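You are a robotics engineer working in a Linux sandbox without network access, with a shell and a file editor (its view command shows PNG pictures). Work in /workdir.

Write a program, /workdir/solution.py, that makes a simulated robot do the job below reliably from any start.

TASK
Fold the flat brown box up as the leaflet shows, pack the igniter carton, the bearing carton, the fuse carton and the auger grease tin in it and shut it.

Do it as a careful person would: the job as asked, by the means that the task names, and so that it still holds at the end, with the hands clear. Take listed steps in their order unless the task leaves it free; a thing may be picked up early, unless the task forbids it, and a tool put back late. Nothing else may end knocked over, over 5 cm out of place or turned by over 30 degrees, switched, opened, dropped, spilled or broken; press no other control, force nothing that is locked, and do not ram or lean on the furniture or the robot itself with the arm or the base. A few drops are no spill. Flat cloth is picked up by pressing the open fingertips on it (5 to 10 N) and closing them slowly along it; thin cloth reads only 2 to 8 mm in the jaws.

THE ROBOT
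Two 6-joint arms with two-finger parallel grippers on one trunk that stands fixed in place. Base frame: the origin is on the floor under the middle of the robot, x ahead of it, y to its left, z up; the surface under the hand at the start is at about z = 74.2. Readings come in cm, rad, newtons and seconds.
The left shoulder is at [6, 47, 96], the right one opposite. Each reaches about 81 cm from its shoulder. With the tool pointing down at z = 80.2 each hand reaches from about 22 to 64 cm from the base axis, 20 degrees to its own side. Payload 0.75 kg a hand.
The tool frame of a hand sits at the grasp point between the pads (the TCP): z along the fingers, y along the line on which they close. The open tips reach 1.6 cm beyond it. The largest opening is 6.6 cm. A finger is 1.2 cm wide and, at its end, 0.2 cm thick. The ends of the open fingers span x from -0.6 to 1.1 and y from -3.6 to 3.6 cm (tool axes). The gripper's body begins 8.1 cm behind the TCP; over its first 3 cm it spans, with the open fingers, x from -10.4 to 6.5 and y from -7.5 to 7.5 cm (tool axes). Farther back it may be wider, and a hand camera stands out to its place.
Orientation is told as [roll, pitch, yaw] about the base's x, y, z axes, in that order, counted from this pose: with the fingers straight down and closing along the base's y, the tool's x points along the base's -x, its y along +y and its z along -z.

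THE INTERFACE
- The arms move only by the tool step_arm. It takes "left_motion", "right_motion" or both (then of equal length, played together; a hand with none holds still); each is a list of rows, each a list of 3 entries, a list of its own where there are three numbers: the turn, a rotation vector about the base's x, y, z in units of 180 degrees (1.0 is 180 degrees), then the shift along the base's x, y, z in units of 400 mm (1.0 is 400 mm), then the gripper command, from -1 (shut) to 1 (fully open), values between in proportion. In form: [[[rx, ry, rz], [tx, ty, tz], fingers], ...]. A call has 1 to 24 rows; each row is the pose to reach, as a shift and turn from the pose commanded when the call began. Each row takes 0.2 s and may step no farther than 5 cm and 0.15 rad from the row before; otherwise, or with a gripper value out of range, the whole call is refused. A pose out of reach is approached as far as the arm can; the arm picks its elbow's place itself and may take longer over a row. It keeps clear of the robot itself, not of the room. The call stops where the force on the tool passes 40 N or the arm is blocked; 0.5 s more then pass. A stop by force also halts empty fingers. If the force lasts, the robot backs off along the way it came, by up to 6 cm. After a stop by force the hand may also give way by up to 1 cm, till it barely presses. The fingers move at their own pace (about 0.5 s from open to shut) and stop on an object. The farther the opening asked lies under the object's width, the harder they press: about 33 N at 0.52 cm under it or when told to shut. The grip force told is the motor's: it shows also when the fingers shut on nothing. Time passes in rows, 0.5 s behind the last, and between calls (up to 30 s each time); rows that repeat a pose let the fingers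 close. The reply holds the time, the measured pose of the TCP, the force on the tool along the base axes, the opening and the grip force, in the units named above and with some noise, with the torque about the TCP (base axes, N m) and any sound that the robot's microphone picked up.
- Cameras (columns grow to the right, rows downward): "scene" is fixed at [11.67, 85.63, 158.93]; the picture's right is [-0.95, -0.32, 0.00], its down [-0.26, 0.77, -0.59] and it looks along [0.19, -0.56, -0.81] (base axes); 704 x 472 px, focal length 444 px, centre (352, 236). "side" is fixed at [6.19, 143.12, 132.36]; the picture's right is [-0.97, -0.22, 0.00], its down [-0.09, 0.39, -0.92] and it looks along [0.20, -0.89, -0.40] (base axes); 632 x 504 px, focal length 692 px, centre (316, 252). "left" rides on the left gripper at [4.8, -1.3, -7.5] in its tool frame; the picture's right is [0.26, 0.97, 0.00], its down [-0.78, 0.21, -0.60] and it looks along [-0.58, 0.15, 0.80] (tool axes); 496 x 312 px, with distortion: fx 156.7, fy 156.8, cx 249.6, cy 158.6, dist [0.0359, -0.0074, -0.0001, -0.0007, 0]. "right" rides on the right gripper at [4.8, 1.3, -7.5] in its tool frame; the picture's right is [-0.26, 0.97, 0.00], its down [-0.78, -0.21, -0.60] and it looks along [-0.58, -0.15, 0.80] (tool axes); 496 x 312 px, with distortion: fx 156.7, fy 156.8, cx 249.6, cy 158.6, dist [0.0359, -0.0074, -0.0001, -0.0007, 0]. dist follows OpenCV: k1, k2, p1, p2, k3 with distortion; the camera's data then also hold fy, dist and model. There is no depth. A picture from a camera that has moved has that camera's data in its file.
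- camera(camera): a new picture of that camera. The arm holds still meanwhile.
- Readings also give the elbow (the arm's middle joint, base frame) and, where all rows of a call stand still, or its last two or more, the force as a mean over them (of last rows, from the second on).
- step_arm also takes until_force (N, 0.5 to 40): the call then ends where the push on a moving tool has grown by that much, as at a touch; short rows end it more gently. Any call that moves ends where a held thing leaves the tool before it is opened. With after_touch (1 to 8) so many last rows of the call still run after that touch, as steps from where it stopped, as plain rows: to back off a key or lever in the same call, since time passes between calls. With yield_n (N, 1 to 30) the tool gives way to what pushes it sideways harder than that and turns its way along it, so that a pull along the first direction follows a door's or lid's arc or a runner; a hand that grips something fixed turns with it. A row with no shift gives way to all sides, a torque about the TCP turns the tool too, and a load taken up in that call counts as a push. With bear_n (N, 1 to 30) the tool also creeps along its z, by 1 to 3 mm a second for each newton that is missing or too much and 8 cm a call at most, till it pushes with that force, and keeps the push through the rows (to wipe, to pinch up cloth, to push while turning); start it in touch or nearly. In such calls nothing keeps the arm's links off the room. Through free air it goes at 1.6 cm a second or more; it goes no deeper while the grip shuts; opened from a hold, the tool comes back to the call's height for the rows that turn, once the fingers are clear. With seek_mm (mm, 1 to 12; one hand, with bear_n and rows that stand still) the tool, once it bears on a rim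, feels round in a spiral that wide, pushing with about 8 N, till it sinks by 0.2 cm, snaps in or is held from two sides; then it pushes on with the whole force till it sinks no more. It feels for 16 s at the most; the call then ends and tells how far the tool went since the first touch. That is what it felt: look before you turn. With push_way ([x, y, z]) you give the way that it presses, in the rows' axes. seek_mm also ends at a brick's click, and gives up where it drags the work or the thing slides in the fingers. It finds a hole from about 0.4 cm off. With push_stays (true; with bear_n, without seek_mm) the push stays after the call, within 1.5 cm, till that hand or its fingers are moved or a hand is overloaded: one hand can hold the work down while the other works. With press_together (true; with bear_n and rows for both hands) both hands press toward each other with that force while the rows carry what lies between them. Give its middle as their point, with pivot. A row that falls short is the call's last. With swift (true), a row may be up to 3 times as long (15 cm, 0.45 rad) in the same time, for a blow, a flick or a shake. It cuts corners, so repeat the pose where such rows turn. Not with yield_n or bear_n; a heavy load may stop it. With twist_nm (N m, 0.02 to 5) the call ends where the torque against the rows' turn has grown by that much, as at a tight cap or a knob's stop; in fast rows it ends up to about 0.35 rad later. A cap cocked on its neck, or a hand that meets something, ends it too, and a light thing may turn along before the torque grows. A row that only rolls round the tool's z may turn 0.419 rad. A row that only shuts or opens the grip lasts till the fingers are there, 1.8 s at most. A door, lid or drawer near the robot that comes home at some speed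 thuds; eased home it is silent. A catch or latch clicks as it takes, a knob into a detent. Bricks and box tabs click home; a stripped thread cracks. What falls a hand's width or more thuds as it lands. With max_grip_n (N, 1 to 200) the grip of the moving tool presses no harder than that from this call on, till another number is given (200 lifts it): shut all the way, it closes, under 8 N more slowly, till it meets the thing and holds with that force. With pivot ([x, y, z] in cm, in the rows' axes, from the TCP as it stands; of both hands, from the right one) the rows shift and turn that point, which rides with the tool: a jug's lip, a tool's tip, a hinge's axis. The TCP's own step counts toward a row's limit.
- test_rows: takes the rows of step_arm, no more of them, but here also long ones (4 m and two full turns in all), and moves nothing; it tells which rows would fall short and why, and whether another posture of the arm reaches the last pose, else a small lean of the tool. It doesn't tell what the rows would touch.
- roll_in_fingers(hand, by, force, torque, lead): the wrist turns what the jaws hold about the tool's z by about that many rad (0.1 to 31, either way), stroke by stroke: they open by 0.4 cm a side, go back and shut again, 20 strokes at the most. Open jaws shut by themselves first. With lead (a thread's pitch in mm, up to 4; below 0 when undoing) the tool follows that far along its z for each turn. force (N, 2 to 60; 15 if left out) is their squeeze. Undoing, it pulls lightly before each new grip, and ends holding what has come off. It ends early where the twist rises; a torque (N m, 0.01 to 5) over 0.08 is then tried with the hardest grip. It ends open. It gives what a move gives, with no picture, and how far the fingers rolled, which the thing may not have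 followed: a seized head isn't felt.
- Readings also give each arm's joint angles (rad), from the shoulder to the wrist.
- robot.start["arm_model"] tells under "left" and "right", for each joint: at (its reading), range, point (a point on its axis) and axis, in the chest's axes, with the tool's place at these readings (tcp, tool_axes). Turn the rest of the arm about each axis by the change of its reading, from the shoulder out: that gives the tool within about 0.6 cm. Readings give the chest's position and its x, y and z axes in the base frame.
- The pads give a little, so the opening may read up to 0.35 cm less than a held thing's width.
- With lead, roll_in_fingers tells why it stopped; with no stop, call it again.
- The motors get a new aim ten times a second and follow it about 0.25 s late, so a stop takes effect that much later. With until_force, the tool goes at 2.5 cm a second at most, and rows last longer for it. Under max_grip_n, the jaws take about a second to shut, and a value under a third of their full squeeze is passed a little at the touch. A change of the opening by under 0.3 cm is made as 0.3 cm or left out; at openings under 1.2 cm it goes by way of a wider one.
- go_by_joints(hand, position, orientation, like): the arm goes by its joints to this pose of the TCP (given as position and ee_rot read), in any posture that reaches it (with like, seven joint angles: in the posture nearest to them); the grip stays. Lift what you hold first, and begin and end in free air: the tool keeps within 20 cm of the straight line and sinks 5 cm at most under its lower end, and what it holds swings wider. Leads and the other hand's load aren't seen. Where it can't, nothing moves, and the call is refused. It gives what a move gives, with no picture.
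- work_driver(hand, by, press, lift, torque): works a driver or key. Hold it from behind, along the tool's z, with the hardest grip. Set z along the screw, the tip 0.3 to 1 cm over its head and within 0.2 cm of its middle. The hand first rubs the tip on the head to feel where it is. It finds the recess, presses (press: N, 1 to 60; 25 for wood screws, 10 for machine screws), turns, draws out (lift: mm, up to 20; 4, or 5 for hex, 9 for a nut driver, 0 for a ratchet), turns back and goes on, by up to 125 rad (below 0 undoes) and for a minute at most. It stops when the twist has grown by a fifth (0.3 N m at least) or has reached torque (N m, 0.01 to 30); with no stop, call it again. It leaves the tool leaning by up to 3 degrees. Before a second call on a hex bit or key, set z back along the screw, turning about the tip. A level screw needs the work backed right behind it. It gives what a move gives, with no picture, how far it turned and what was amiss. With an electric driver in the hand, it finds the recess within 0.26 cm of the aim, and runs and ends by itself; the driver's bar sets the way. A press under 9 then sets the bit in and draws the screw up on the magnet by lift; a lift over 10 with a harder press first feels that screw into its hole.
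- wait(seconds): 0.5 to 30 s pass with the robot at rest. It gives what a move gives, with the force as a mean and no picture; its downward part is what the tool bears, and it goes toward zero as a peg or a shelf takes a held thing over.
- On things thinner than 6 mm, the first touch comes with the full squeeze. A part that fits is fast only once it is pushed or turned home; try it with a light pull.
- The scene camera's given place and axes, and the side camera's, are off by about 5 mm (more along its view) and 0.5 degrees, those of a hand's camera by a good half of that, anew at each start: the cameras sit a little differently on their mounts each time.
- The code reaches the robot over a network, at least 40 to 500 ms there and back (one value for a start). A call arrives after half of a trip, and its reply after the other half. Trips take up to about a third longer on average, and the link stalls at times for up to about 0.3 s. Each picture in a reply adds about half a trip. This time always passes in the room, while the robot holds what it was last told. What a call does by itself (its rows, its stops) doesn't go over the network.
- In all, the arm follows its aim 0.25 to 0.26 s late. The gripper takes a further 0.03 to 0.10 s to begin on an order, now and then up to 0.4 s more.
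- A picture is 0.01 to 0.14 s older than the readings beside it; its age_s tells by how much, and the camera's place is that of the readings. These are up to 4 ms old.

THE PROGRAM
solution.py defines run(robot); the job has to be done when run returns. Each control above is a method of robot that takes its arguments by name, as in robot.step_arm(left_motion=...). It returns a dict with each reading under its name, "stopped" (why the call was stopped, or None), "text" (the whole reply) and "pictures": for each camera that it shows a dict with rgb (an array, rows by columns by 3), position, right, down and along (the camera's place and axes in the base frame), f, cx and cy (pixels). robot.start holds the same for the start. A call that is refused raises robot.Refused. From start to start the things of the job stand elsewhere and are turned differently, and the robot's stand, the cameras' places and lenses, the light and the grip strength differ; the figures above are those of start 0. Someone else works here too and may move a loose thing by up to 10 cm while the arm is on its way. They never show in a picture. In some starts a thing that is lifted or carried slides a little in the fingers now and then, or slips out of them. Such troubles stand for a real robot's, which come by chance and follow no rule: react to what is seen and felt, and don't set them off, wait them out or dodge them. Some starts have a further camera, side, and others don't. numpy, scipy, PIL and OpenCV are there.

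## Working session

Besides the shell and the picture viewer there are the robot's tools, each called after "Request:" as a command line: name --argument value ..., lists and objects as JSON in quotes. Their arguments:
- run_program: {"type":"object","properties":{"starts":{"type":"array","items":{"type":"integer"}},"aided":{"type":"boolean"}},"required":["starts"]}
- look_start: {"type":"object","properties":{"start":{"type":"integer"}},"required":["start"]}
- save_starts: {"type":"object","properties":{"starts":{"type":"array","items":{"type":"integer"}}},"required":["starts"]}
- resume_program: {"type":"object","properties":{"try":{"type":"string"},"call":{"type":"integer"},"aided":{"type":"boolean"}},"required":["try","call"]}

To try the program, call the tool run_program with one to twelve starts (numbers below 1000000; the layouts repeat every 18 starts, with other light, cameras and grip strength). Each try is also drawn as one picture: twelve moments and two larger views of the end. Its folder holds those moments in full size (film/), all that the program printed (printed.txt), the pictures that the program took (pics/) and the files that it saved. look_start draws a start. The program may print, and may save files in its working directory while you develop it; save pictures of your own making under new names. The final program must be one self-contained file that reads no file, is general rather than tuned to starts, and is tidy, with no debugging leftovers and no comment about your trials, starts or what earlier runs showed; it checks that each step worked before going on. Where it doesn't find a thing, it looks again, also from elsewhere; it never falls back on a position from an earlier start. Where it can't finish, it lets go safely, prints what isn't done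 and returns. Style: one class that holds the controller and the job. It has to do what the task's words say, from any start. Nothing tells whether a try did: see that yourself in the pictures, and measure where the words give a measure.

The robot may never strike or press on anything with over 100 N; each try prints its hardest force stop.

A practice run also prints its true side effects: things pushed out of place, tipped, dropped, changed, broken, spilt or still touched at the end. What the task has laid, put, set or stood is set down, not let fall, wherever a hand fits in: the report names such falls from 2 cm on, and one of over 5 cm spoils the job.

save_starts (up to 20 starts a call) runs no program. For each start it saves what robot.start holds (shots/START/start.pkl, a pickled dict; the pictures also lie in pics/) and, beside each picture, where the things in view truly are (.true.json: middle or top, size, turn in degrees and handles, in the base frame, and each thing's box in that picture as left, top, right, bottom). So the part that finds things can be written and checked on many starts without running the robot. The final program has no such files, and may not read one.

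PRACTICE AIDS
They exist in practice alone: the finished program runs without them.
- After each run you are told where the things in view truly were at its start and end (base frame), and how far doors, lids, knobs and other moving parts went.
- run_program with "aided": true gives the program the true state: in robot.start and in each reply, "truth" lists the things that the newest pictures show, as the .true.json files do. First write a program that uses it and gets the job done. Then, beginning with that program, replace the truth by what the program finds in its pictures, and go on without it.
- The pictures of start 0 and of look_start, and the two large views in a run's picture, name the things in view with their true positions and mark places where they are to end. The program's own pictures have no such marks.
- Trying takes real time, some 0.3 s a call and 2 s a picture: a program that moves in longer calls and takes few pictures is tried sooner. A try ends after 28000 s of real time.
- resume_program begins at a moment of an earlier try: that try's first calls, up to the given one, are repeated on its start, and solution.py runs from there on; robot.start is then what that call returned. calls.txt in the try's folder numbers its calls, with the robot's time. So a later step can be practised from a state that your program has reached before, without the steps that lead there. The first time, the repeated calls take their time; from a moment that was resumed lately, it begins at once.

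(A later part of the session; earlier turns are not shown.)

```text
    fuse  [ 28. -10.  55.] -> [ 28. -10.  55.] left 40
    fuse  [ 28. -10.  55.] -> [ 28. -10.  55.] left 40
    fuse  [ 28. -10.  55.] -> [ 28. -10.  55.] left 40
    fuse  [ 28. -10.  55.] -> [ 28. -10.  55.] left 40
    fuse  [ 28. -10.  55.] -> [ 28. -10.  55.] left 40
Traceback (most recent call last):
  File "/workdir/dev.py", line 55, in stages
    f[0](*f[1:]); s.save(f[0].__name__+str(f[1:] or ''))
    ~~~~^^^^^^^^
  File "/workdir/full.py", line 802, in clear_the_table
    raise Trouble('the table could not be cleared')
full.Trouble: the table could not be cleared


{'far': array([32.5,  7.3,  0. ]), 'near': array([40.8,  5. ,  8. ])}
START 8
    fuse  [  40.3  -20.4 -111. ] -> [ 30. -27.   0.] right 0
    beari [ 24.4  -9.7 -98. ] -> [ 39.  -25.5   0. ] right 12
    ignit [29.8 -0.2  6. ] -> [ 50. -27.   0.] right 0
    auger [ 44.3   0.4 168. ] -> [ 28. -10.  55.] left 22
    auger [ 28. -10.  55.] -> [ 28. -10.  55.] left 22
    auger [ 28. -10.  55.] -> [ 28. -10.  55.] left 22
    auger [ 28. -10.  55.] -> [ 28. -10.  55.] left 22
    auger [ 28. -10.  55.] -> [ 28. -10.  55.] left 22
    auger [ 28. -10.  55.] -> [ 28. -10.  55.] left 22
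    auger [ 28. -10.  55.] -> [ 28. -10.  55.] left 22
Traceback (most recent call last):
  File "/workdir/dev.py", line 55, in stages
    f[0](*f[1:]); s.save(f[0].__name__+str(f[1:] or ''))
    ~~~~^^^^^^^^
  File "/workdir/full.py", line 802, in clear_the_table
    raise Trouble('the table could not be cleared')
full.Trouble: the table could not be cleared


{'far': array([32.5,  7.3,  0. ]), 'near': array([40.8,  1. ,  8. ])}
START 9
    auger [ 25.2 -14.2 -73. ] -> [ 31. -27.   0.] right 12
    fuse  [ 43.8 -10.2  83. ] -> [ 39. -27.  90.] right 0
== clear_the_table calls 23 pics 12 clock 50 r j2<49 j3>67 j5>13 j4<20 j6<108 
{'far': array([32.5,  7.3,  0. ]), 'near': array([39.8,  3. , 10. ])}
START 10
    ignit [ 33.  -20.9  33. ] -> [ 30. -27.   0.] right 0
    auger [  56.9   -8.2 -125. ] -> [ 26.  -40.5   0. ] right 32
== clear_the_table calls 22 pics 12 clock 48 r j2<54 j3>66 j5>30 j4<36 j6<159 
{'far': array([32.5,  7.3,  0. ]), 'near': array([40.3,  5. ,  0. ])}
START 11
    auger [  32.9  -19.4 -171. ] -> [ 30. -27.   0.] right 0
    ignit [ 41.  -10.7  24. ] -> [ 38.  -25.5  90. ] right 0
    fuse  [57.3 -8.2 66. ] -> [ 55. -27.  90.] right 32
== clear_the_table calls 31 pics 14 clock 60 r j2<57 j3>60 j5>30 j4<40 j6<104 
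{'far': array([32.5,  7.3,  0. ]), 'near': array([40.3,  5. ,  0. ])}
START 12
    ignit [ 37.2 -23.3 -79. ] -> [ 30. -27.  90.] right 0
    fuse  [ 48.3 -16.1  92. ] -> [ 37. -27.  90.] right 0
== clear_the_table calls 22 pics 12 clock 47 r j2<48 j3>68 j5>30 j4<20 j6<69 
{'far': array([32.5,  7.3,  0. ]), 'near': array([40.3,  5. ,  0. ])}
START 13
    beari [ 38.4 -11.9 160. ] -> [ 30. -27.   0.] right 0
    ignit [28.3 -7.6  7. ] -> [ 47.  -28.5   0. ] right 0
    auger [ 48.5  -3.1 100. ] -> [ 48.  -22.5   0. ] right 22
== clear_the_table calls 31 pics 14 clock 58 r j2<52 j3>66 j5>19 j4<20 j6<69 
{'far': array([32.5,  7.3,  0. ]), 'near': array([40.3,  5. ,  0. ])}
START 14
    beari [ 46.9 -18.8  10. ] -> [ 41. -27.   0.] right 0
    ignit [ 28.4 -12.2 178. ] -> [ 48. -27.  90.] right 0
    auger [ 42.3  -9.3 148. ] -> [ 26. -24.   0.] right 0
== clear_the_table calls 32 pics 14 clock 65 r j2<48 j3>68 j5>29 j4<20 j6<120 
{'far': array([32.75,  7.3 , -2.  ]), 'near': array([38.8,  3. ,  6. ])}
START 15
    fuse  [ 33.4 -21.   32. ] -> [ 30.  -22.5   0. ] right 0
    beari [ 48.4 -15.2 -91. ] -> [ 42. -27.   0.] right 0
    auger [26.5 -9.1 95. ] -> [ 50. -27.   0.] right 0
== clear_the_table calls 31 pics 14 clock 59 r j2<49 j3>66 j5>34 j4<20 j6<69 
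{'far': array([32.5,  7.3,  0. ]), 'near': array([40.3,  5. ,  0. ])}
START 16
    ignit [ 33.3 -18.8 -59. ] -> [ 27. -27.  90.] right 0
    fuse  [ 49.9 -14.9 -30. ] -> [ 35. -24.   0.] right 0
== clear_the_table calls 22 pics 12 clock 49 r j2<52 j3>60 j5>28 j4<20 j6<75 
{'far': array([32.5,  7.3,  0. ]), 'near': array([40.3,  5. ,  0. ])}
START 17
    fuse  [ 36.3 -13.3  42. ] -> [ 33. -27.  90.] right 0
    auger [ 53.4 -12.9 173. ] -> [ 41. -27.   0.] right 12
    ignit [44.9 -4.5 -6. ] -> [ 52. -27.   0.] right 12
== clear_the_table calls 31 pics 14 clock 61 r j2<54 j3>59 j5>23 j4<20 j6<69 
{'far': array([32.5,  7.3,  0. ]), 'near': array([40.3,  5. ,  0. ])}
real	0m30.634s
user	0m30.497s
sys	0m0.272s
```

```bash
cd /workdir && ls && wc -l src/*.py job.py dev.py dry.py && cat src/0_head.py src/1_arms.py
```

```text
__pycache__
build.py
cal0.py
cal1.py
cal2.py
core.py
ctl.py
dev.py
dry.py
exp.py
fits.pkl
full.py
geo.py
goods.py
job.py
lib.py
mont.py
old
pics
plot.py
runs
shots
sight.py
solution.py
src
start0
summ.py
sysid.py
t.py
t1.py
t2.py
t3.py
t4.py
t5.py
t6.py
t7.py
vis0.py
   97 src/0_head.py
  228 src/1_arms.py
  278 src/2_sight.py
  205 src/3_goods.py
  114 src/4_sides.py
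    9 src/9_tail.py
  242 job.py
   56 dev.py
   78 dry.py
 1307 total
import re
from types import SimpleNamespace

import cv2
import numpy as np
from scipy.linalg import block_diag

HANDS = ('left', 'right')
X, Y, Z = np.eye(3)
JOINTS = [0, 1, 3, 4, 5, 6]
STIFFNESS = np.array([180., 280, 280, 60, 110, 20])
OPEN = 6.6
TABLE = 74.2
CARD = 0.3
GOODS_GRIP = 9
TIN = 'auger grease tin'
# Length, width and height of each thing to pack, and the length and width of its label or lid.
GOODS = {'igniter carton': (11.0, 3.2, 2.2, 10.0, 2.7), 'bearing carton': (4.6, 4.6, 2.0, 4.1, 3.6),
         'fuse carton': (6.2, 3.8, 2.0, 5.8, 3.2), TIN: (4.8, 4.8, 2.1, 4.8, 4.8)}


def vec(*a):
    return np.array(a, float)


def unit(v):
    return np.asarray(v, float) / np.linalg.norm(v)


def turn(rotvec):
    return cv2.Rodrigues(np.asarray(rotvec, float))[0]


def rotvec(R):
    return cv2.Rodrigues(R)[0].ravel()


def rot(axis, degrees):
    return turn(unit(axis) * np.radians(degrees))


def cs(degrees):
    return np.cos(np.radians(degrees)), np.sin(np.radians(degrees))


def tool(yaw, lean_y=0, lean_x=0):
    """Fingers down and turned by yaw, then swung to point toward +y, then toward +x."""
    return rot(Y, -lean_x) @ rot(X, lean_y) @ rot(Z, yaw) @ np.diag([-1., 1, -1])


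def mirrored(half):
    return half + [(-u, v) for u, v in half[::-1]]


def blank():
    """The blank's panels: name, parent, a point on the crease, the way out from it, and the outline."""
    panels = [('floor', None, (0, 0), (0, 0), mirrored([(10.15, -9.15), (10.15, 9.15)])),
              ('front', 'floor', (0, -9.15), (0, -1), mirrored([(10.3, -14.05), (10.3, -9.15)])),
              ('rim', 'front', (0, -14.05), (0, -1), mirrored([(9.85, -14.73), (9.85, -14.05)])),
              ('inner', 'rim', (0, -14.73), (0, -1), mirrored([(3.8, -19.3), (4.05, -19.6), (7.25, -19.6), (7.5, -19.3), (9.53, -19.3), (9.85, -14.73)])),
              ('back', 'floor', (0, 9.15), (0, 1), mirrored([(10.3, 9.15), (10.3, 14.09)])),
              ('lid', 'back', (0, 14.09), (0, 1), mirrored([(9.67, 14.09), (9.67, 31.4)])),
              ('flap', 'lid', (0, 31.4), (0, 1), mirrored([(9.1, 31.4), (8.1, 35.4)]))]
    for m, end in ((1, 'far '), (-1, 'near ')):
        for name, parent, crease, way, outline in (
                ('side', 'floor', (10.15, 0), (1, 0), [(10.15, -8.8), (15.08, -8.8), (15.08, 8.8), (10.15, 8.8)]),
                ('front ear', end + 'side', (0, -8.8), (0, -1), [(10.45, -8.8), (10.45, -14.7), (13.85, -14.7), (14.87, -12.85), (14.87, -8.8)]),
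                ('back ear', end + 'side', (0, 8.8), (0, 1), [(10.45, 8.8), (14.87, 8.8), (14.87, 12.7), (13.85, 14.53), (10.45, 14.53)]),
                ('wing', 'lid', (9.67, 0), (1, 0), [(9.67, 14.6), (11, 15.2), (12.5, 16.9), (13.8, 19.3), (13.8, 29.1), (9.67, 30.7)])):
            panels.append((end + name, parent, np.multiply(crease, (m, 1)), np.multiply(way, (m, 1)), np.multiply(outline, (m, 1))[::m]))
    return panels


PANELS = blank()
STATE = ['x', 'y', 'yaw'] + [panel[0] for panel in PANELS[1:]]


class Trouble(Exception):
    """A step cannot be done."""


class Part:
    def __init__(self, robot):
        self.robot = robot
        self.reply = robot.start
        self.arms = {hand: self.new_arm(hand) for hand in HANDS}
        self.carrying, self.clicks = False, 0
        self.cameras = {}
        for name, picture in robot.start['pictures'].items():
            self.cameras[name] = self.new_camera(name, picture)
        self.error_doubt = np.diag(np.concatenate([camera.doubt for camera in self.cameras.values()]) ** 2)
        self.errors = np.zeros(len(self.error_doubt))
        outlines = [self.outline(np.array(panel[4], float)) for panel in PANELS]
        self.owner = np.concatenate([[i] * len(points) for i, points in enumerate(outlines)])
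        self.plain = np.vstack(outlines)
        self.box, self.doubt = np.zeros(len(STATE)), np.zeros(len(STATE))
        self.goods = {}
class Part:
    # ---------------------------------------------------------------- arm model
    def new_arm(self, hand):
        model = self.robot.start['arm_model'][hand]
        chest = np.array(self.robot.start['chest position'])
        u, _, vt = np.linalg.svd(np.array(model['tool_axes']).T)
        arm = SimpleNamespace(
            hand=hand, zero=np.array(model['at'])[JOINTS], limits=np.array(model['range'])[JOINTS],
            points=np.array(model['point'])[JOINTS] + chest, axes=np.array([unit(model['axis'][j]) for j in JOINTS]),
            tcp=np.array(model['tcp']) + chest, tool=u @ vt, offset=np.zeros(6), shift=np.zeros(3),
            slack=np.zeros(6), bias=np.zeros(6), push=np.zeros(3), touch=np.zeros(3), grip=OPEN,
            doubt=np.diag(np.r_[[.5] * 3, [.02] * 3, np.radians([.15, .5, .4, .2, .2, .2])] ** 2))
        self.read(arm)
        p, R = self.forward(arm, arm.q)[:2]
        arm.aim, arm.goal = (p + Z, R), arm.q
        return arm

    def read(self, arm):
        arm.q = np.array(self.reply[arm.hand + '_joint angles'])[JOINTS]
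        arm.force = np.array(self.reply[arm.hand + '_ft_force'])
        arm.width = self.reply[arm.hand + '_grip_width']

    def forward(self, arm, q):
        """Tool position, tool axes and Jacobian at these joint angles."""
        R, t, axes, points = np.eye(3), np.zeros(3), [], []
        for axis, point, angle in zip(arm.axes, arm.points, q - arm.zero):
            axes.append(R @ axis)
            points.append(R @ point + t)
            Q = turn(axis * angle)
            t, R = t + R @ (point - Q @ point), R @ Q
        p = R @ arm.tcp + t
        return p, R @ arm.tool, np.vstack([np.cross(axes, p - np.array(points)).T, np.array(axes).T])

    def inverse(self, arm, p, R, q):
        """Joint angles near q for a tool pose, and what is left of the error in cm."""
        weight = vec(1, 1, 1, 20, 20, 20)
        for _ in range(80):
            P, Q, J = self.forward(arm, q)
            error = weight * np.r_[p - P, rotvec(R @ Q.T)]
            if np.abs(error).max() < 2e-3:
                break
            J = J * weight[:, None]
            step = np.linalg.solve(J.T @ J + 0.05 * np.eye(6), J.T @ error)
            q = q + step * min(1, 0.3 / np.abs(step).max())
        return q, np.abs(error).max()

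    def true_pose(self, arm, q=None):
        p, R, _ = self.forward(arm, (arm.q if q is None else q) + arm.offset)
        return p + arm.shift, R

    def joints_for(self, arm, p, R, near=None):
        """Motor angles that put the real tool at a pose, or None where that is out of reach."""
        if near is None:
            wrist = p - 20 * R[:, 2] - arm.points[1]
            seed = vec(np.arctan2(wrist[1], wrist[0]) * np.sign(arm.axes[0, 2]), 0.5, 1.2, 0, 1.4, 0)
            twist = self.forward(arm, seed)[1].T @ R
            seed[5] = np.arctan2(twist[1, 0], twist[0, 0]) * np.sign(arm.axes[5] @ arm.tool[:, 2])
        else:
            seed = near + arm.offset
        q, error = self.inverse(arm, p - arm.shift, R, seed)
        q = q - arm.offset
        if near is None:
            q[5] = (q[5] + np.pi) % (2 * np.pi) - np.pi
        inside = np.all((q > arm.limits[:, 0] + 0.03) & (q < arm.limits[:, 1] - 0.03))
        return q if inside and error < 0.05 and q[2] > 0.3 and q[4] > 0.12 else None

    def lag(self, arm, q):
        """How far the motors' aim has to lead the joints, for gravity and friction."""
        p, R, _ = self.forward(arm, q)
        out = [np.hypot(*(p - back * R[:, 2] - arm.points[1])[:2]) for back in (20, 11)]
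        load = 2.75 * np.sin(q[1] + 0.197) + 0.043 * out[0] + 0.093 * out[1]
        friction = vec(.15, .13 * load, .48, .18, .22, .17)
        return arm.bias + np.radians(vec(0, -.15 * load, -.3, 0, .1, 0) + arm.slack * friction)

    def learn(self, arm, moved):
        """Kalman update of the commanded pose and the joints' sag from a stop in free air."""
        aimed = self.inverse(arm, *arm.aim, arm.q)[0]
        _, R, J = self.forward(arm, aimed)
        J[3:] = R.T @ J[3:]
        H = np.hstack([-np.linalg.inv(J), np.eye(6)])
        noise = np.radians([.1, .25, .25, .2, .2, .2]) * np.where(moved, 1, [2, 6, 3, 2, 2, 2])
        P = arm.doubt + np.diag(np.r_[[.02] * 3, [.0005] * 3, np.radians([.05, .15, .15, .1, .1, .1])] ** 2)
        gain = P @ H.T @ np.linalg.inv(H @ P @ H.T + np.diag(noise ** 2))
        change = gain @ (aimed - arm.q - self.lag(arm, arm.q))
        arm.doubt = (np.eye(12) - gain @ H) @ P
        arm.aim = (arm.aim[0] + change[:3], arm.aim[1] @ turn(change[3:6]))
        arm.bias = arm.bias + change[6:]

    # ---------------------------------------------------------------- moving
    def spot(self, point, R, side=None, width=0., grip=None, push=(0, 0, 0)):
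        """A waypoint in the box's frame: the lowest corner of a fingertip at point.

        side names the finger by the direction in which it lies; push is the force it shall exert."""
        y = 0 if side is None else np.sign(R[:, 1] @ side) * width / 2
        touch = vec(-0.6 * np.clip(R[2, 0] * 10, -1, 1), y, 1.6)
        R = self.axes @ R
        return SimpleNamespace(p=self.origin + self.axes @ vec(*point) - R @ touch, R=R, touch=touch, grip=grip,
                               push=self.axes @ vec(*push), q=None)

    def here(self, hand, shift=(0, 0, 0), grip=None):
        """A waypoint at the hand's present goal, shifted along the base axes, with no push."""
        arm = self.arms[hand]
        p, R = self.true_pose(arm, arm.goal)
        return SimpleNamespace(p=p + shift, R=R, touch=arm.touch, grip=grip, push=np.zeros(3), q=None)

    def plan(self, ways, step, swing):
        """Joint angles, grip, push and contact point of each hand for each row."""
        rows = {h: [] for h in ways}
        state = {h: (self.arms[h].goal, self.arms[h].grip, self.arms[h].push, self.arms[h].touch) for h in ways}
        for i in range(max(map(len, ways.values()))):
            ends = {h: way[min(i, len(way) - 1)] for h, way in ways.items()}
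            starts = {h: self.true_pose(self.arms[h], state[h][0]) for h in ways}
            count = 1
            for h, end in ends.items():
                angle = np.linalg.norm(rotvec(end.R @ starts[h][1].T))
                if end.q is not None:
                    angle = max(angle, np.abs(end.q - state[h][0]).max())
                count = max(count, int(max(np.linalg.norm(end.p - starts[h][0]) / step, angle / swing)) + 1)
            for h, end in ends.items():
                (q0, grip, push, touch), (p, R) = state[h], starts[h]
                q, w = q0, rotvec(end.R @ R.T)
                for f in np.arange(1, count + 1) / count:
                    if end.q is not None:
                        q = q0 + f * (end.q - q0)
                    else:
                        Q = turn(w * f) @ R
                        tip = (1 - f) * (p + R @ end.touch) + f * (end.p + end.R @ end.touch)
                        q = self.joints_for(self.arms[h], tip - Q @ end.touch, Q, q)
                    if q is None:
                        raise Trouble(f'the {h} hand cannot reach {end.p.round(1)}')
                    rows[h].append((q, grip if end.grip is None else end.grip, push + f * (end.push - push), end.touch))
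                state[h] = rows[h][-1]
        return rows

    def motor_angles(self, arm):
        """Where the motors have to aim for the arm to stand at its goal and exert its push."""
        _, R, J = self.forward(arm, arm.goal + arm.offset)
        torque = J.T @ np.r_[arm.push, np.cross(R @ arm.touch, arm.push)] / 100
        return arm.goal + self.lag(arm, arm.goal) + torque / STIFFNESS

    def aim_for(self, arm, q, grip, push, touch):
        arm.slack = np.clip(arm.slack + (q - arm.goal) / 0.002, -1, 1)
        arm.goal, arm.grip, arm.push, arm.touch = q, grip, push, touch
        return self.forward(arm, self.motor_angles(arm))[:2] + (grip,)

    def move(self, left=None, right=None, step=3., swing=0.12, dwell=1, free=(), **options):
        """Play waypoints on one or both hands. Hands named in free end in free air."""
        ways = {h: w if isinstance(w, list) else [w] for h, w in zip(HANDS, (left, right)) if w is not None}
        plan = self.plan(ways, step, swing)
        arms = [self.arms[h] for h in ways]
        before = [arm.q for arm in arms]
        aims = [[self.aim_for(arm, *row) for row in plan[arm.hand] + plan[arm.hand][-1:] * dwell] for arm in arms]
        self.play([dict(zip(ways, row)) for row in zip(*aims)], options)
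        for arm, q in zip(arms, before):
            if arm.hand in free:
                self.learn(arm, (np.abs(arm.slack) > 0.99) & ((arm.q - q) * arm.slack > 0.004))
                arm.goal = arm.q

    def play(self, aims, options):
        """Send aims to the motors. Card that merely shifts between the jaws doesn't end the motion."""
        while aims:
            rows, last = [], {h: self.arms[h].aim for h in aims[0]}
            for i, row in enumerate(aims):
                gaps = {h: (row[h][0] - p, rotvec(row[h][1] @ R.T)) for h, (p, R, *_) in last.items()}
                count = 1 + int(max(max(np.linalg.norm(d) / 4.9, np.linalg.norm(w) / 0.147) for d, w in gaps.values()))
                rows += [(i + int(f == 1), {h: (last[h][0] + f * d, turn(f * w) @ last[h][1], row[h][2])
                                            for h, (d, w) in gaps.items()}) for f in np.arange(1, count + 1) / count]
                last = row
            rows = rows[:24]
            motions = {}
            for h in last:
                p0, R0 = self.arms[h].aim
                motions[h + '_motion'] = [[(rotvec(R @ R0.T) / np.pi).tolist(), ((p - p0) / 40).tolist(),
                                           float(np.clip(grip / 3.3 - 1, -1, 1))] for p, R, grip in (r[h] for _, r in rows)]
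            text = self.call('step_arm', **motions, **options)['text']
            slipped = re.search(r'stopped in row (\d+).*held thing left', text)
            short = [float(cm) + 15 * float(rad) for cm, rad in re.findall(r'short by ([\d.]+) cm and ([\d.]+) rad', text)]
            if self.reply['stopped']:
                for arm in self.arms.values():
                    arm.aim = self.forward(arm, arm.q)[:2]
                    arm.doubt[:6, :6] += np.diag([.05] * 3 + [.0001] * 3)
                if not slipped or self.carrying:
                    for arm in self.arms.values():
                        arm.goal, arm.push = arm.q, np.zeros(3)
                    raise Trouble(self.reply['stopped'])
                idle = {h: (*self.forward(arm, self.motor_angles(arm))[:2], arm.grip) for h, arm in self.arms.items()}
                aims = [{**idle, **row} for row in aims[max(0, rows[int(slipped[1]) - 1][0] - 1):]]
                continue
            for h, (p, R, _) in rows[-1][1].items():
                self.arms[h].aim = (p, R)
                self.arms[h].doubt[:6, :6] += bool(short) * np.diag([1.] * 3 + [.001] * 3)
            if max(short, default=0) > 1.5:
                for h in last:
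                    self.arms[h].goal, self.arms[h].push = self.arms[h].q, np.zeros(3)
                raise Trouble('a hand fell short of its aim')
            aims = aims[rows[-1][0]:]

    def call(self, name, **arguments):
        self.reply = getattr(self.robot, name)(**arguments)
        self.clicks += str(self.reply.get('heard')).count('click')
        if 'left_joint angles' in self.reply:
            for arm in self.arms.values():
                self.read(arm)
        return self.reply

    def raised(self, way, rise, grip=None):
        return SimpleNamespace(**{**vars(way), 'p': way.p + rise * Z, 'push': np.zeros(3), 'grip': grip, 'q': None})

    def travel(self, left=None, right=None, height=9., **options):
        """Rise till the fingertips are height over the table, swing over and sink to the waypoints."""
        ways = {}
        for hand, way in zip(HANDS, (left, right)):
            if way is not None:
                now, level = self.here(hand), TABLE + height + 1.6
                over = self.raised(way, max(0, level - way.p[2]), way.grip)
                over.q = self.joints_for(self.arms[hand], over.p, over.R)
                if over.q is None:
                    raise Trouble(f'the {hand} hand cannot reach {over.p.round(1)}')
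                ways[hand] = [self.raised(now, max(0, level - now.p[2])), over, way]
        self.move(**ways, step=4, swing=0.14, free=list(ways), **options)

    def approach(self, left=None, right=None, gaps=(4, 1.5, 0.5), height=9., **options):
        """Come to just over the waypoints, in stages that each correct the aim."""
        ways = {h: w for h, w in zip(HANDS, (left, right)) if w is not None}
        self.travel(**{h: self.raised(w, gaps[0], w.grip) for h, w in ways.items()}, height=height, **options)
        for gap in gaps[1:]:
            self.move(**{h: self.raised(w, gap) for h, w in ways.items()}, free=list(ways))
```

```bash
cd /workdir && cat src/2_sight.py
```

```text
class Part:
    # ---------------------------------------------------------------- cameras
    def new_camera(self, name, picture):
        """A camera's mount, and which of the errors to be measured are its own and its arm's."""
        arm = self.arms.get(name)
        p, R = self.forward(arm, arm.q)[:2] if arm else (np.zeros(3), np.eye(3))
        u, _, vt = np.linalg.svd(np.column_stack([picture[k] for k in ('right', 'down', 'along')]))
        doubt = np.r_[[.7] * 3, np.radians([.6] * 3)]
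        if arm:
            doubt = np.r_[doubt / 2, [.15] * 3, np.radians([1.5, 1, 1, 3, 2, 3])]
        first = sum(len(camera.doubt) for camera in self.cameras.values())
        return SimpleNamespace(name=name, arm=arm, place=R.T @ (picture['position'] - p), axes=R.T @ u @ vt,
                               doubt=doubt, errors=first + np.arange(len(doubt)))

    def new_view(self, name, picture):
        """A picture without distortion. Its sign is 1 on card, -1 off it and 0 where that can't be told."""
        K = np.array([[picture['f'], 0, picture['cx'] - .5], [0, picture.get('fy', picture['f']), picture['cy'] - .5], Z])
        rgb = picture['rgb'].astype(np.float32)
        if 'dist' in picture:
            rgb = cv2.undistort(rgb, K, np.array(picture['dist'], float))
        rgb = cv2.GaussianBlur(rgb, (0, 0), 0.8)
        red, green, blue = np.log(rgb + 8).transpose(2, 0, 1)
        a, b, light = red - green, green - blue, rgb.max(2)
        card = (light > 40) & (b > 0.13) & (b < 0.8) & (a > 0.03) & (a < b + 0.1)
        other = ~card & (a + b < 0.2) & (light > np.where(a + b < -0.12, 45, 85))
        camera = self.cameras[name]
        return SimpleNamespace(camera=camera, q=camera.arm.q if camera.arm else None, K=K, rgb=rgb, nudge=np.zeros(6),
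                               warmth=rgb[..., 0] - rgb[..., 2], sign=card.astype(np.float32) - other)

    def views(self, *names):
        return [self.new_view(name, self.call('camera', camera=name)['pictures'][name]) for name in names or self.cameras]

    def view_pose(self, view, change=0):
        camera, error = view.camera, self.errors[view.camera.errors] + change
        p, R = camera.place + error[:3], turn(error[3:6]) @ camera.axes
        if camera.arm:
            P, Q, _ = self.forward(camera.arm, view.q + error[9:])
            p, R = P + error[6:9] + Q @ p, Q @ R
        return p + R @ view.nudge[:3], R @ turn(view.nudge[3:])

    def project(self, view, points, pose=None):
        p, R = pose or self.view_pose(view)
        seen = (points - p) @ R @ view.K.T
        return seen[..., :2] / np.maximum(seen[..., 2:], 0.5), seen[..., 2]

    def from_above(self, view, image, centre, half, height, cell):
        """What a picture shows on a level square about centre, and where each cell of it is."""
        steps = np.arange(-half, half + cell / 2, cell)
        x, y = np.meshgrid(centre[0] + steps, centre[1] + steps)
        pixels, depth = self.project(view, np.dstack([x, y, np.full_like(x, TABLE + height)]))
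        pixels[depth < 1] = -9
        return cv2.remap(image, pixels.astype(np.float32), None, cv2.INTER_LINEAR), np.dstack([x, y])

    # ---------------------------------------------------------------- the box's model
    @property
    def origin(self):
        return vec(*self.box[:2], TABLE)

    @property
    def axes(self):
        return rot(Z, self.box[2])

    def angle(self, name):
        return self.box[STATE.index(name)]

    def expect(self, name, value, doubt):
        self.box[STATE.index(name)], self.doubt[STATE.index(name)] = value, doubt

    def outline(self, corners):
        """Points along a panel's edges: u, v, the edge's direction and whether it is clear of the corners."""
        points = []
        for a, b in zip(corners, np.roll(corners, -1, 0)):
            steps = np.linspace(0, 1, int(np.linalg.norm(b - a) / 0.55) + 2)[:-1]
            points += [(*(a + s * (b - a)), *unit(b - a), s > 0) for s in steps]
        return np.array(points)

    def shape(self, box):
        """Where the edge points of all panels are in the room, and their panels' axes."""
        frames = {'floor': (rot(Z, box[2]), vec(box[0], box[1], TABLE + CARD / 2))}
        for (name, parent, crease, way, _), angle in zip(PANELS[1:], box[3:]):
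            (R, t), Q, crease = frames[parent], rot(vec(way[1], -way[0], 0), angle), vec(*crease, 0)
            frames[name] = R @ Q, t + R @ (crease - Q @ crease)
        R, t = (np.array(part)[self.owner] for part in zip(*frames.values()))
        return t + R[:, :, 0] * self.plain[:, :1] + R[:, :, 1] * self.plain[:, 1:2], R

    def silhouette(self, view, points, R, pose=None):
        pixels, depth = self.project(view, points[:, None] + vec(-.5, .5)[:, None] * CARD * R[:, None, :, 2], pose)
        mask = np.zeros(view.sign.shape, np.uint8)
        pixels, ahead = np.round(pixels * 4).astype(np.int32), depth.min(1) > 0.5
        for i in range(len(PANELS)):
            corners = pixels[ahead & (self.owner == i)].reshape(-1, 2)
            if len(corners):
                cv2.fillConvexPoly(mask, cv2.convexHull(corners), 1, shift=2)
        return mask

    def edges(self, view, points, R, reach):
        """Match the model's silhouette to card edges within reach pixels.

        Gives the matched points' numbers, their offsets to the card's face, and slopes whose product with
        a point in the camera's axes is its distance from its edge in pixels. Notes in the view which points
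        the picture bears out (1) or gainsays (-1)."""
        pose = self.view_pose(view)
        along = R[:, :, 0] * self.plain[:, 2:3] + R[:, :, 1] * self.plain[:, 3:4]
        out = np.cross(along, points - pose[0])
        out *= np.sign(np.sum(out * np.cross(along, R[:, :, 2]), 1))[:, None]
        face = CARD / 2 * np.sign(np.sum(out * R[:, :, 2], 1))[:, None] * R[:, :, 2]
        pixels, depth = self.project(view, points + face, pose)
        normal = (out @ pose[1])[:, :2]
        normal /= np.linalg.norm(normal, axis=1, keepdims=True) + 1e-9

        def profile(image, steps, border=0):
            at = (pixels[:, None] + steps[:, None] * normal[:, None]).astype(np.float32)
            return cv2.remap(image, at, None, cv2.INTER_LINEAR, borderValue=border)

        exposed = profile(self.silhouette(view, points, R, pose), vec(2, 4, 6), 1).max(1) == 0
        exposed &= (depth > 3) & (self.plain[:, 4] > 0)
        steps = np.arange(-reach - 4, reach + 4.1, 0.5)
        warmth, sign = profile(view.warmth, steps), profile(view.sign, steps)
        inside, outside = profile(view.sign, vec(-3, 3)).T
        view.verdict = exposed * np.where(inside * outside < -0.8, np.sign(inside), -1. * (inside * outside > 0.8))
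        drop = warmth[:, 7:-9] - warmth[:, 9:-7]
        peak = np.zeros(drop.shape, bool)
        peak[:, 1:-1] = (drop[:, 1:-1] >= drop[:, :-2]) & (drop[:, 1:-1] > drop[:, 2:])
        peak &= (sign[:, 3:-13] > .9) & (sign[:, 14:-2] < -.9) & (sign[:, 16:] < -.9)
        score = drop * peak / (1 + (steps[8:-8] / reach) ** 2)
        which = np.flatnonzero(exposed & (score.max(1) > 3))
        best = score[which].argmax(1)
        before, top, after = (drop[which, best + k] for k in (-1, 0, 1))
        offset = steps[8:-8][best] + (before - after) / (before - 2 * top + after) / 4 - 0.15
        found = pixels[which] + offset[:, None] * normal[which]
        lines = np.column_stack([normal[which], -np.sum(normal[which] * found, 1)])
        return which, face[which], lines @ view.K / depth[which, None]

    def adjust(self, views, expected, reaches, tune):
        """Fit the box's state, and with tune the cameras' and arms' errors too, to the edges in views."""
        free = np.flatnonzero(self.doubt)
        tuned = slice(len(free), len(free) + len(self.errors))
        firmness = block_diag(np.diag(self.doubt[free] ** -2), np.linalg.inv(self.error_doubt),
                              *[np.diag(np.r_[[.06] * 3, [.002] * 3] ** -2)] * len(views))
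        prior = np.r_[expected[free], self.errors, np.zeros(6 * len(views))]
        for reach in reaches:
            points, R = self.shape(self.box)
            moves = np.array([self.shape(self.box + .01 * e)[0] - points for e in np.eye(len(STATE))[free]]) / .01
            rows, gaps = [], []
            for i, view in enumerate(views):
                which, face, slopes = self.edges(view, points, R, reach)
                p, Q = self.view_pose(view)
                seen = (points[which] + face - p) @ Q
                J, twist = np.zeros((len(which), len(prior))), -np.hstack([slopes, np.cross(seen, slopes)])
                J[:, :len(free)] = np.sum(moves[:, which] * (slopes @ Q.T), 2).T
                for k, change in zip(view.camera.errors, 1e-4 * np.eye(len(view.camera.errors))) if tune else ():
                    moved, turned = self.view_pose(view, change)
                    J[:, tuned.start + k] = twist @ np.r_[(moved - p) @ Q, rotvec(Q.T @ turned)] / 1e-4
                J[:, tuned.stop + 6 * i:][:, :6] = twist
                rows.append(J)
                gaps.append(np.sum(slopes * seen, 1))
            J, gap = np.vstack(rows), np.concatenate(gaps)
            now = np.concatenate([self.box[free], self.errors] + [view.nudge for view in views])
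            step = np.zeros(len(now))
            for scale in reach / vec(2, 4, 6, 6):
                weight = 0.25 / (scale ** 2 + (gap + J @ step) ** 2)
                spread = np.linalg.inv((J.T * weight) @ J + firmness)
                step = -spread @ (J.T @ (weight * gap) + firmness @ (now - prior))
            now += step
            self.box[free], self.errors = now[:len(free)], now[tuned]
            for view, nudge in zip(views, now[tuned.stop:].reshape(-1, 6)):
                view.nudge = nudge
        self.doubt[free] = np.sqrt(np.diag(spread))[:len(free)]
        self.error_doubt = (spread + spread.T)[tuned, tuned] / 2
        for hand, arm in self.arms.items():
            arm.shift, arm.offset = np.split(self.errors[self.cameras[hand].errors[6:]], [3])

    def slide_into_place(self, views, expected):
        """Search the state in coarse steps for the silhouette that covers most card and least else."""
        poses = [self.view_pose(view) for view in views]
        free = np.flatnonzero(self.doubt > np.r_[.7, .7, [3] * (len(STATE) - 2)])

        def worth(box):
            points, R = self.shape(box)
            cover = sum(cv2.sumElems(v.sign * self.silhouette(v, points, R, pose))[0] for v, pose in zip(views, poses))
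            return cover - 40 * np.sum(((box - expected)[free] / self.doubt[free]) ** 2)

        ways = list(np.diag(self.doubt)[free])
        for a, b in (('back', 'lid'), ('front', 'inner')):
            if STATE.index(a) in free and STATE.index(b) in free:
                ways.append(self.doubt[STATE.index(a)] * (np.equal(STATE, a) - 1.25 * np.equal(STATE, b)))
        best = worth(self.box)
        for size in (1, 1, .5, .5, .25, .25, .12, .12):
            for way in ways:
                trials = [self.box + size * k * way for k in (-2, -1, 1, 2)]
                worths = [worth(box) for box in trials]
                if max(worths) > best:
                    best, self.box = max(worths), trials[np.argmax(worths)]

    def borne_out(self, views, *names):
        """The share of the silhouette (of the named panels) that the pictures confirm."""
        mine = np.isin(self.owner, [i for i, panel in enumerate(PANELS) if panel[0] in names or not names])
        verdicts = np.array([view.verdict[mine] for view in views])
        return np.sum(verdicts > 0) / (np.sum(verdicts != 0) + 3)

    def fit(self, views, tune=False):
        """Bring the box's state up to date. Where it isn't near its place, search more widely."""
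        expected, doubt, errors = self.box.copy(), self.doubt.copy(), (self.errors, self.error_doubt)
        doubt[3:] = np.where(doubt[3:] > 0, np.hypot(doubt[3:], 2), 0)
        for off in (vec(1, 1, 3), vec(5, 5, 12)):
            self.box, self.doubt = expected.copy(), np.r_[np.maximum(doubt[:3], off), doubt[3:]]
            self.slide_into_place(views, expected)
            self.adjust(views, expected, (12, 8, 5, 3, 3), tune)
            if self.borne_out(views) > 0.7:
                return True
            self.errors, self.error_doubt = errors
            for view in views:
                view.nudge = np.zeros(6)
        self.doubt = np.maximum(self.doubt, doubt)
        return False

    def find_blank(self, views):
        """Search the whole table for the flat blank, and take a first measure of the arms' errors on it."""
        signs, places = zip(*(self.from_above(view, view.sign, (40, 20), 60, CARD, 1.) for view in views))
        best = (-np.inf,)
        for yaw in range(-180, 180, 4):
            pattern = np.zeros((81, 81), np.float32)
            for panel in PANELS:
                cv2.fillPoly(pattern, [np.round(np.array(panel[4]) @ rot(Z, yaw)[:2, :2].T + 40).astype(np.int32)], 1)
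            pattern = 1.5 * pattern - 0.5 * cv2.dilate(pattern, np.ones((7, 7)))
            _, score, _, (column, row) = cv2.minMaxLoc(cv2.filter2D(sum(signs), -1, pattern, borderType=cv2.BORDER_CONSTANT))
            best = max(best, (score, *places[0][row, column], yaw))
        self.box[:3], self.doubt[:3] = best[1:], (4, 4, 8)
        self.adjust(views, self.box.copy(), (26, 22, 18, 14, 10, 7, 5, 3, 3), True)
        return self.borne_out(views) > 0.7

    # ---------------------------------------------------------------- seeing the goods and the table
    def sightings(self, view, name, centre, half, rise):
        """Misfit, x, y and yaw of white labels with a carton's size and rim colour, or of the tin's green lid."""
        height, size, cell = GOODS[name][2], GOODS[name][3:], 0.12
        rgb, places = self.from_above(view, view.rgb, centre, half, rise + height, cell)
        red, green, blue = rgb.transpose(2, 0, 1)
        image = cv2.morphologyEx(green - np.maximum(red, blue) if name == TIN else rgb.min(2), cv2.MORPH_CLOSE, np.ones((5, 5)))
        for level in range(12, 70, 6) if name == TIN else range(90, 250, 10):
            for contour in cv2.findContours((image > level).astype(np.uint8), cv2.RETR_EXTERNAL, cv2.CHAIN_APPROX_NONE)[0]:
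                middle, sides, yaw = cv2.minAreaRect(contour)
                if min(sides) * cell < 1.5:
                    continue
                full = cv2.contourArea(contour) / np.prod(sides)
                misfit = np.abs(np.sort(sides)[::-1] * cell - size).sum() + 4 * abs(full - (0.785 if name == TIN else 0.95))
                ring = np.round(middle + (contour[:, 0] - middle) * 1.12).astype(int).clip(0, len(rgb) - 1)
                r, g, b = np.median(rgb[ring[:, 1], ring[:, 0]], 0)
                rimmed = {'igniter carton': r > 1.12 * g, 'bearing carton': b > 1.04 * r, 'fuse carton': g > 1.1 * b and r < 1.3 * g}
                if misfit < 1.1 and rimmed.get(name, True):
                    yield (misfit, *(places[0, 0] + cell * np.array(middle)), yaw + 90 * (sides[1] > sides[0]))

    def find_good(self, views, name, centre, half, rise=0.):
        """Where a thing lies (x, y, yaw) by the view that shows it best, or None."""
        found = [(misfit + np.linalg.norm(self.view_pose(view)[0] - (x, y, TABLE)) / 40, x, y, yaw)
                 for view in views for misfit, x, y, yaw in self.sightings(view, name, centre, half, rise)]
        return np.array(min(found)[1:]) if found else None

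    def map_table(self, views):
        """Note the outlines of the table's top and of the leaflet's foot."""
        top, paper = 0, 0
        for view in views:
            rgb, places = self.from_above(view, view.rgb, (45, 0), 60, 0, 0.5)
            red, green, blue = rgb.transpose(2, 0, 1)
            top += 1 * ((blue > 1.08 * red) & (blue > 1.02 * green) & (blue > 60))
            paper += 1 * ((red > 0.97 * blue) & (red < 1.3 * blue) & (red > 120))

        def hull(mask):
            mask = cv2.morphologyEx(mask.astype(np.uint8), cv2.MORPH_OPEN, np.ones((7, 7)))
            contours = cv2.findContours(mask, cv2.RETR_EXTERNAL, cv2.CHAIN_APPROX_SIMPLE)[0]
            column, row = cv2.convexHull(max(contours, key=cv2.contourArea, default=np.int32([[[-1, -1]]])))[:, 0].T
            return places[row, column].astype(np.float32)

        self.table = hull(top > 1)
        self.leaflet = hull((paper > top) & (places[..., 0] > 42) & (places[..., 1] > -20) & (places[..., 1] < 55))

    def inside(self, polygon, points):
        """How far each point lies inside a polygon."""
        return np.array([cv2.pointPolygonTest(np.float32(polygon), (float(p[0]), float(p[1])), True) for p in points])
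```

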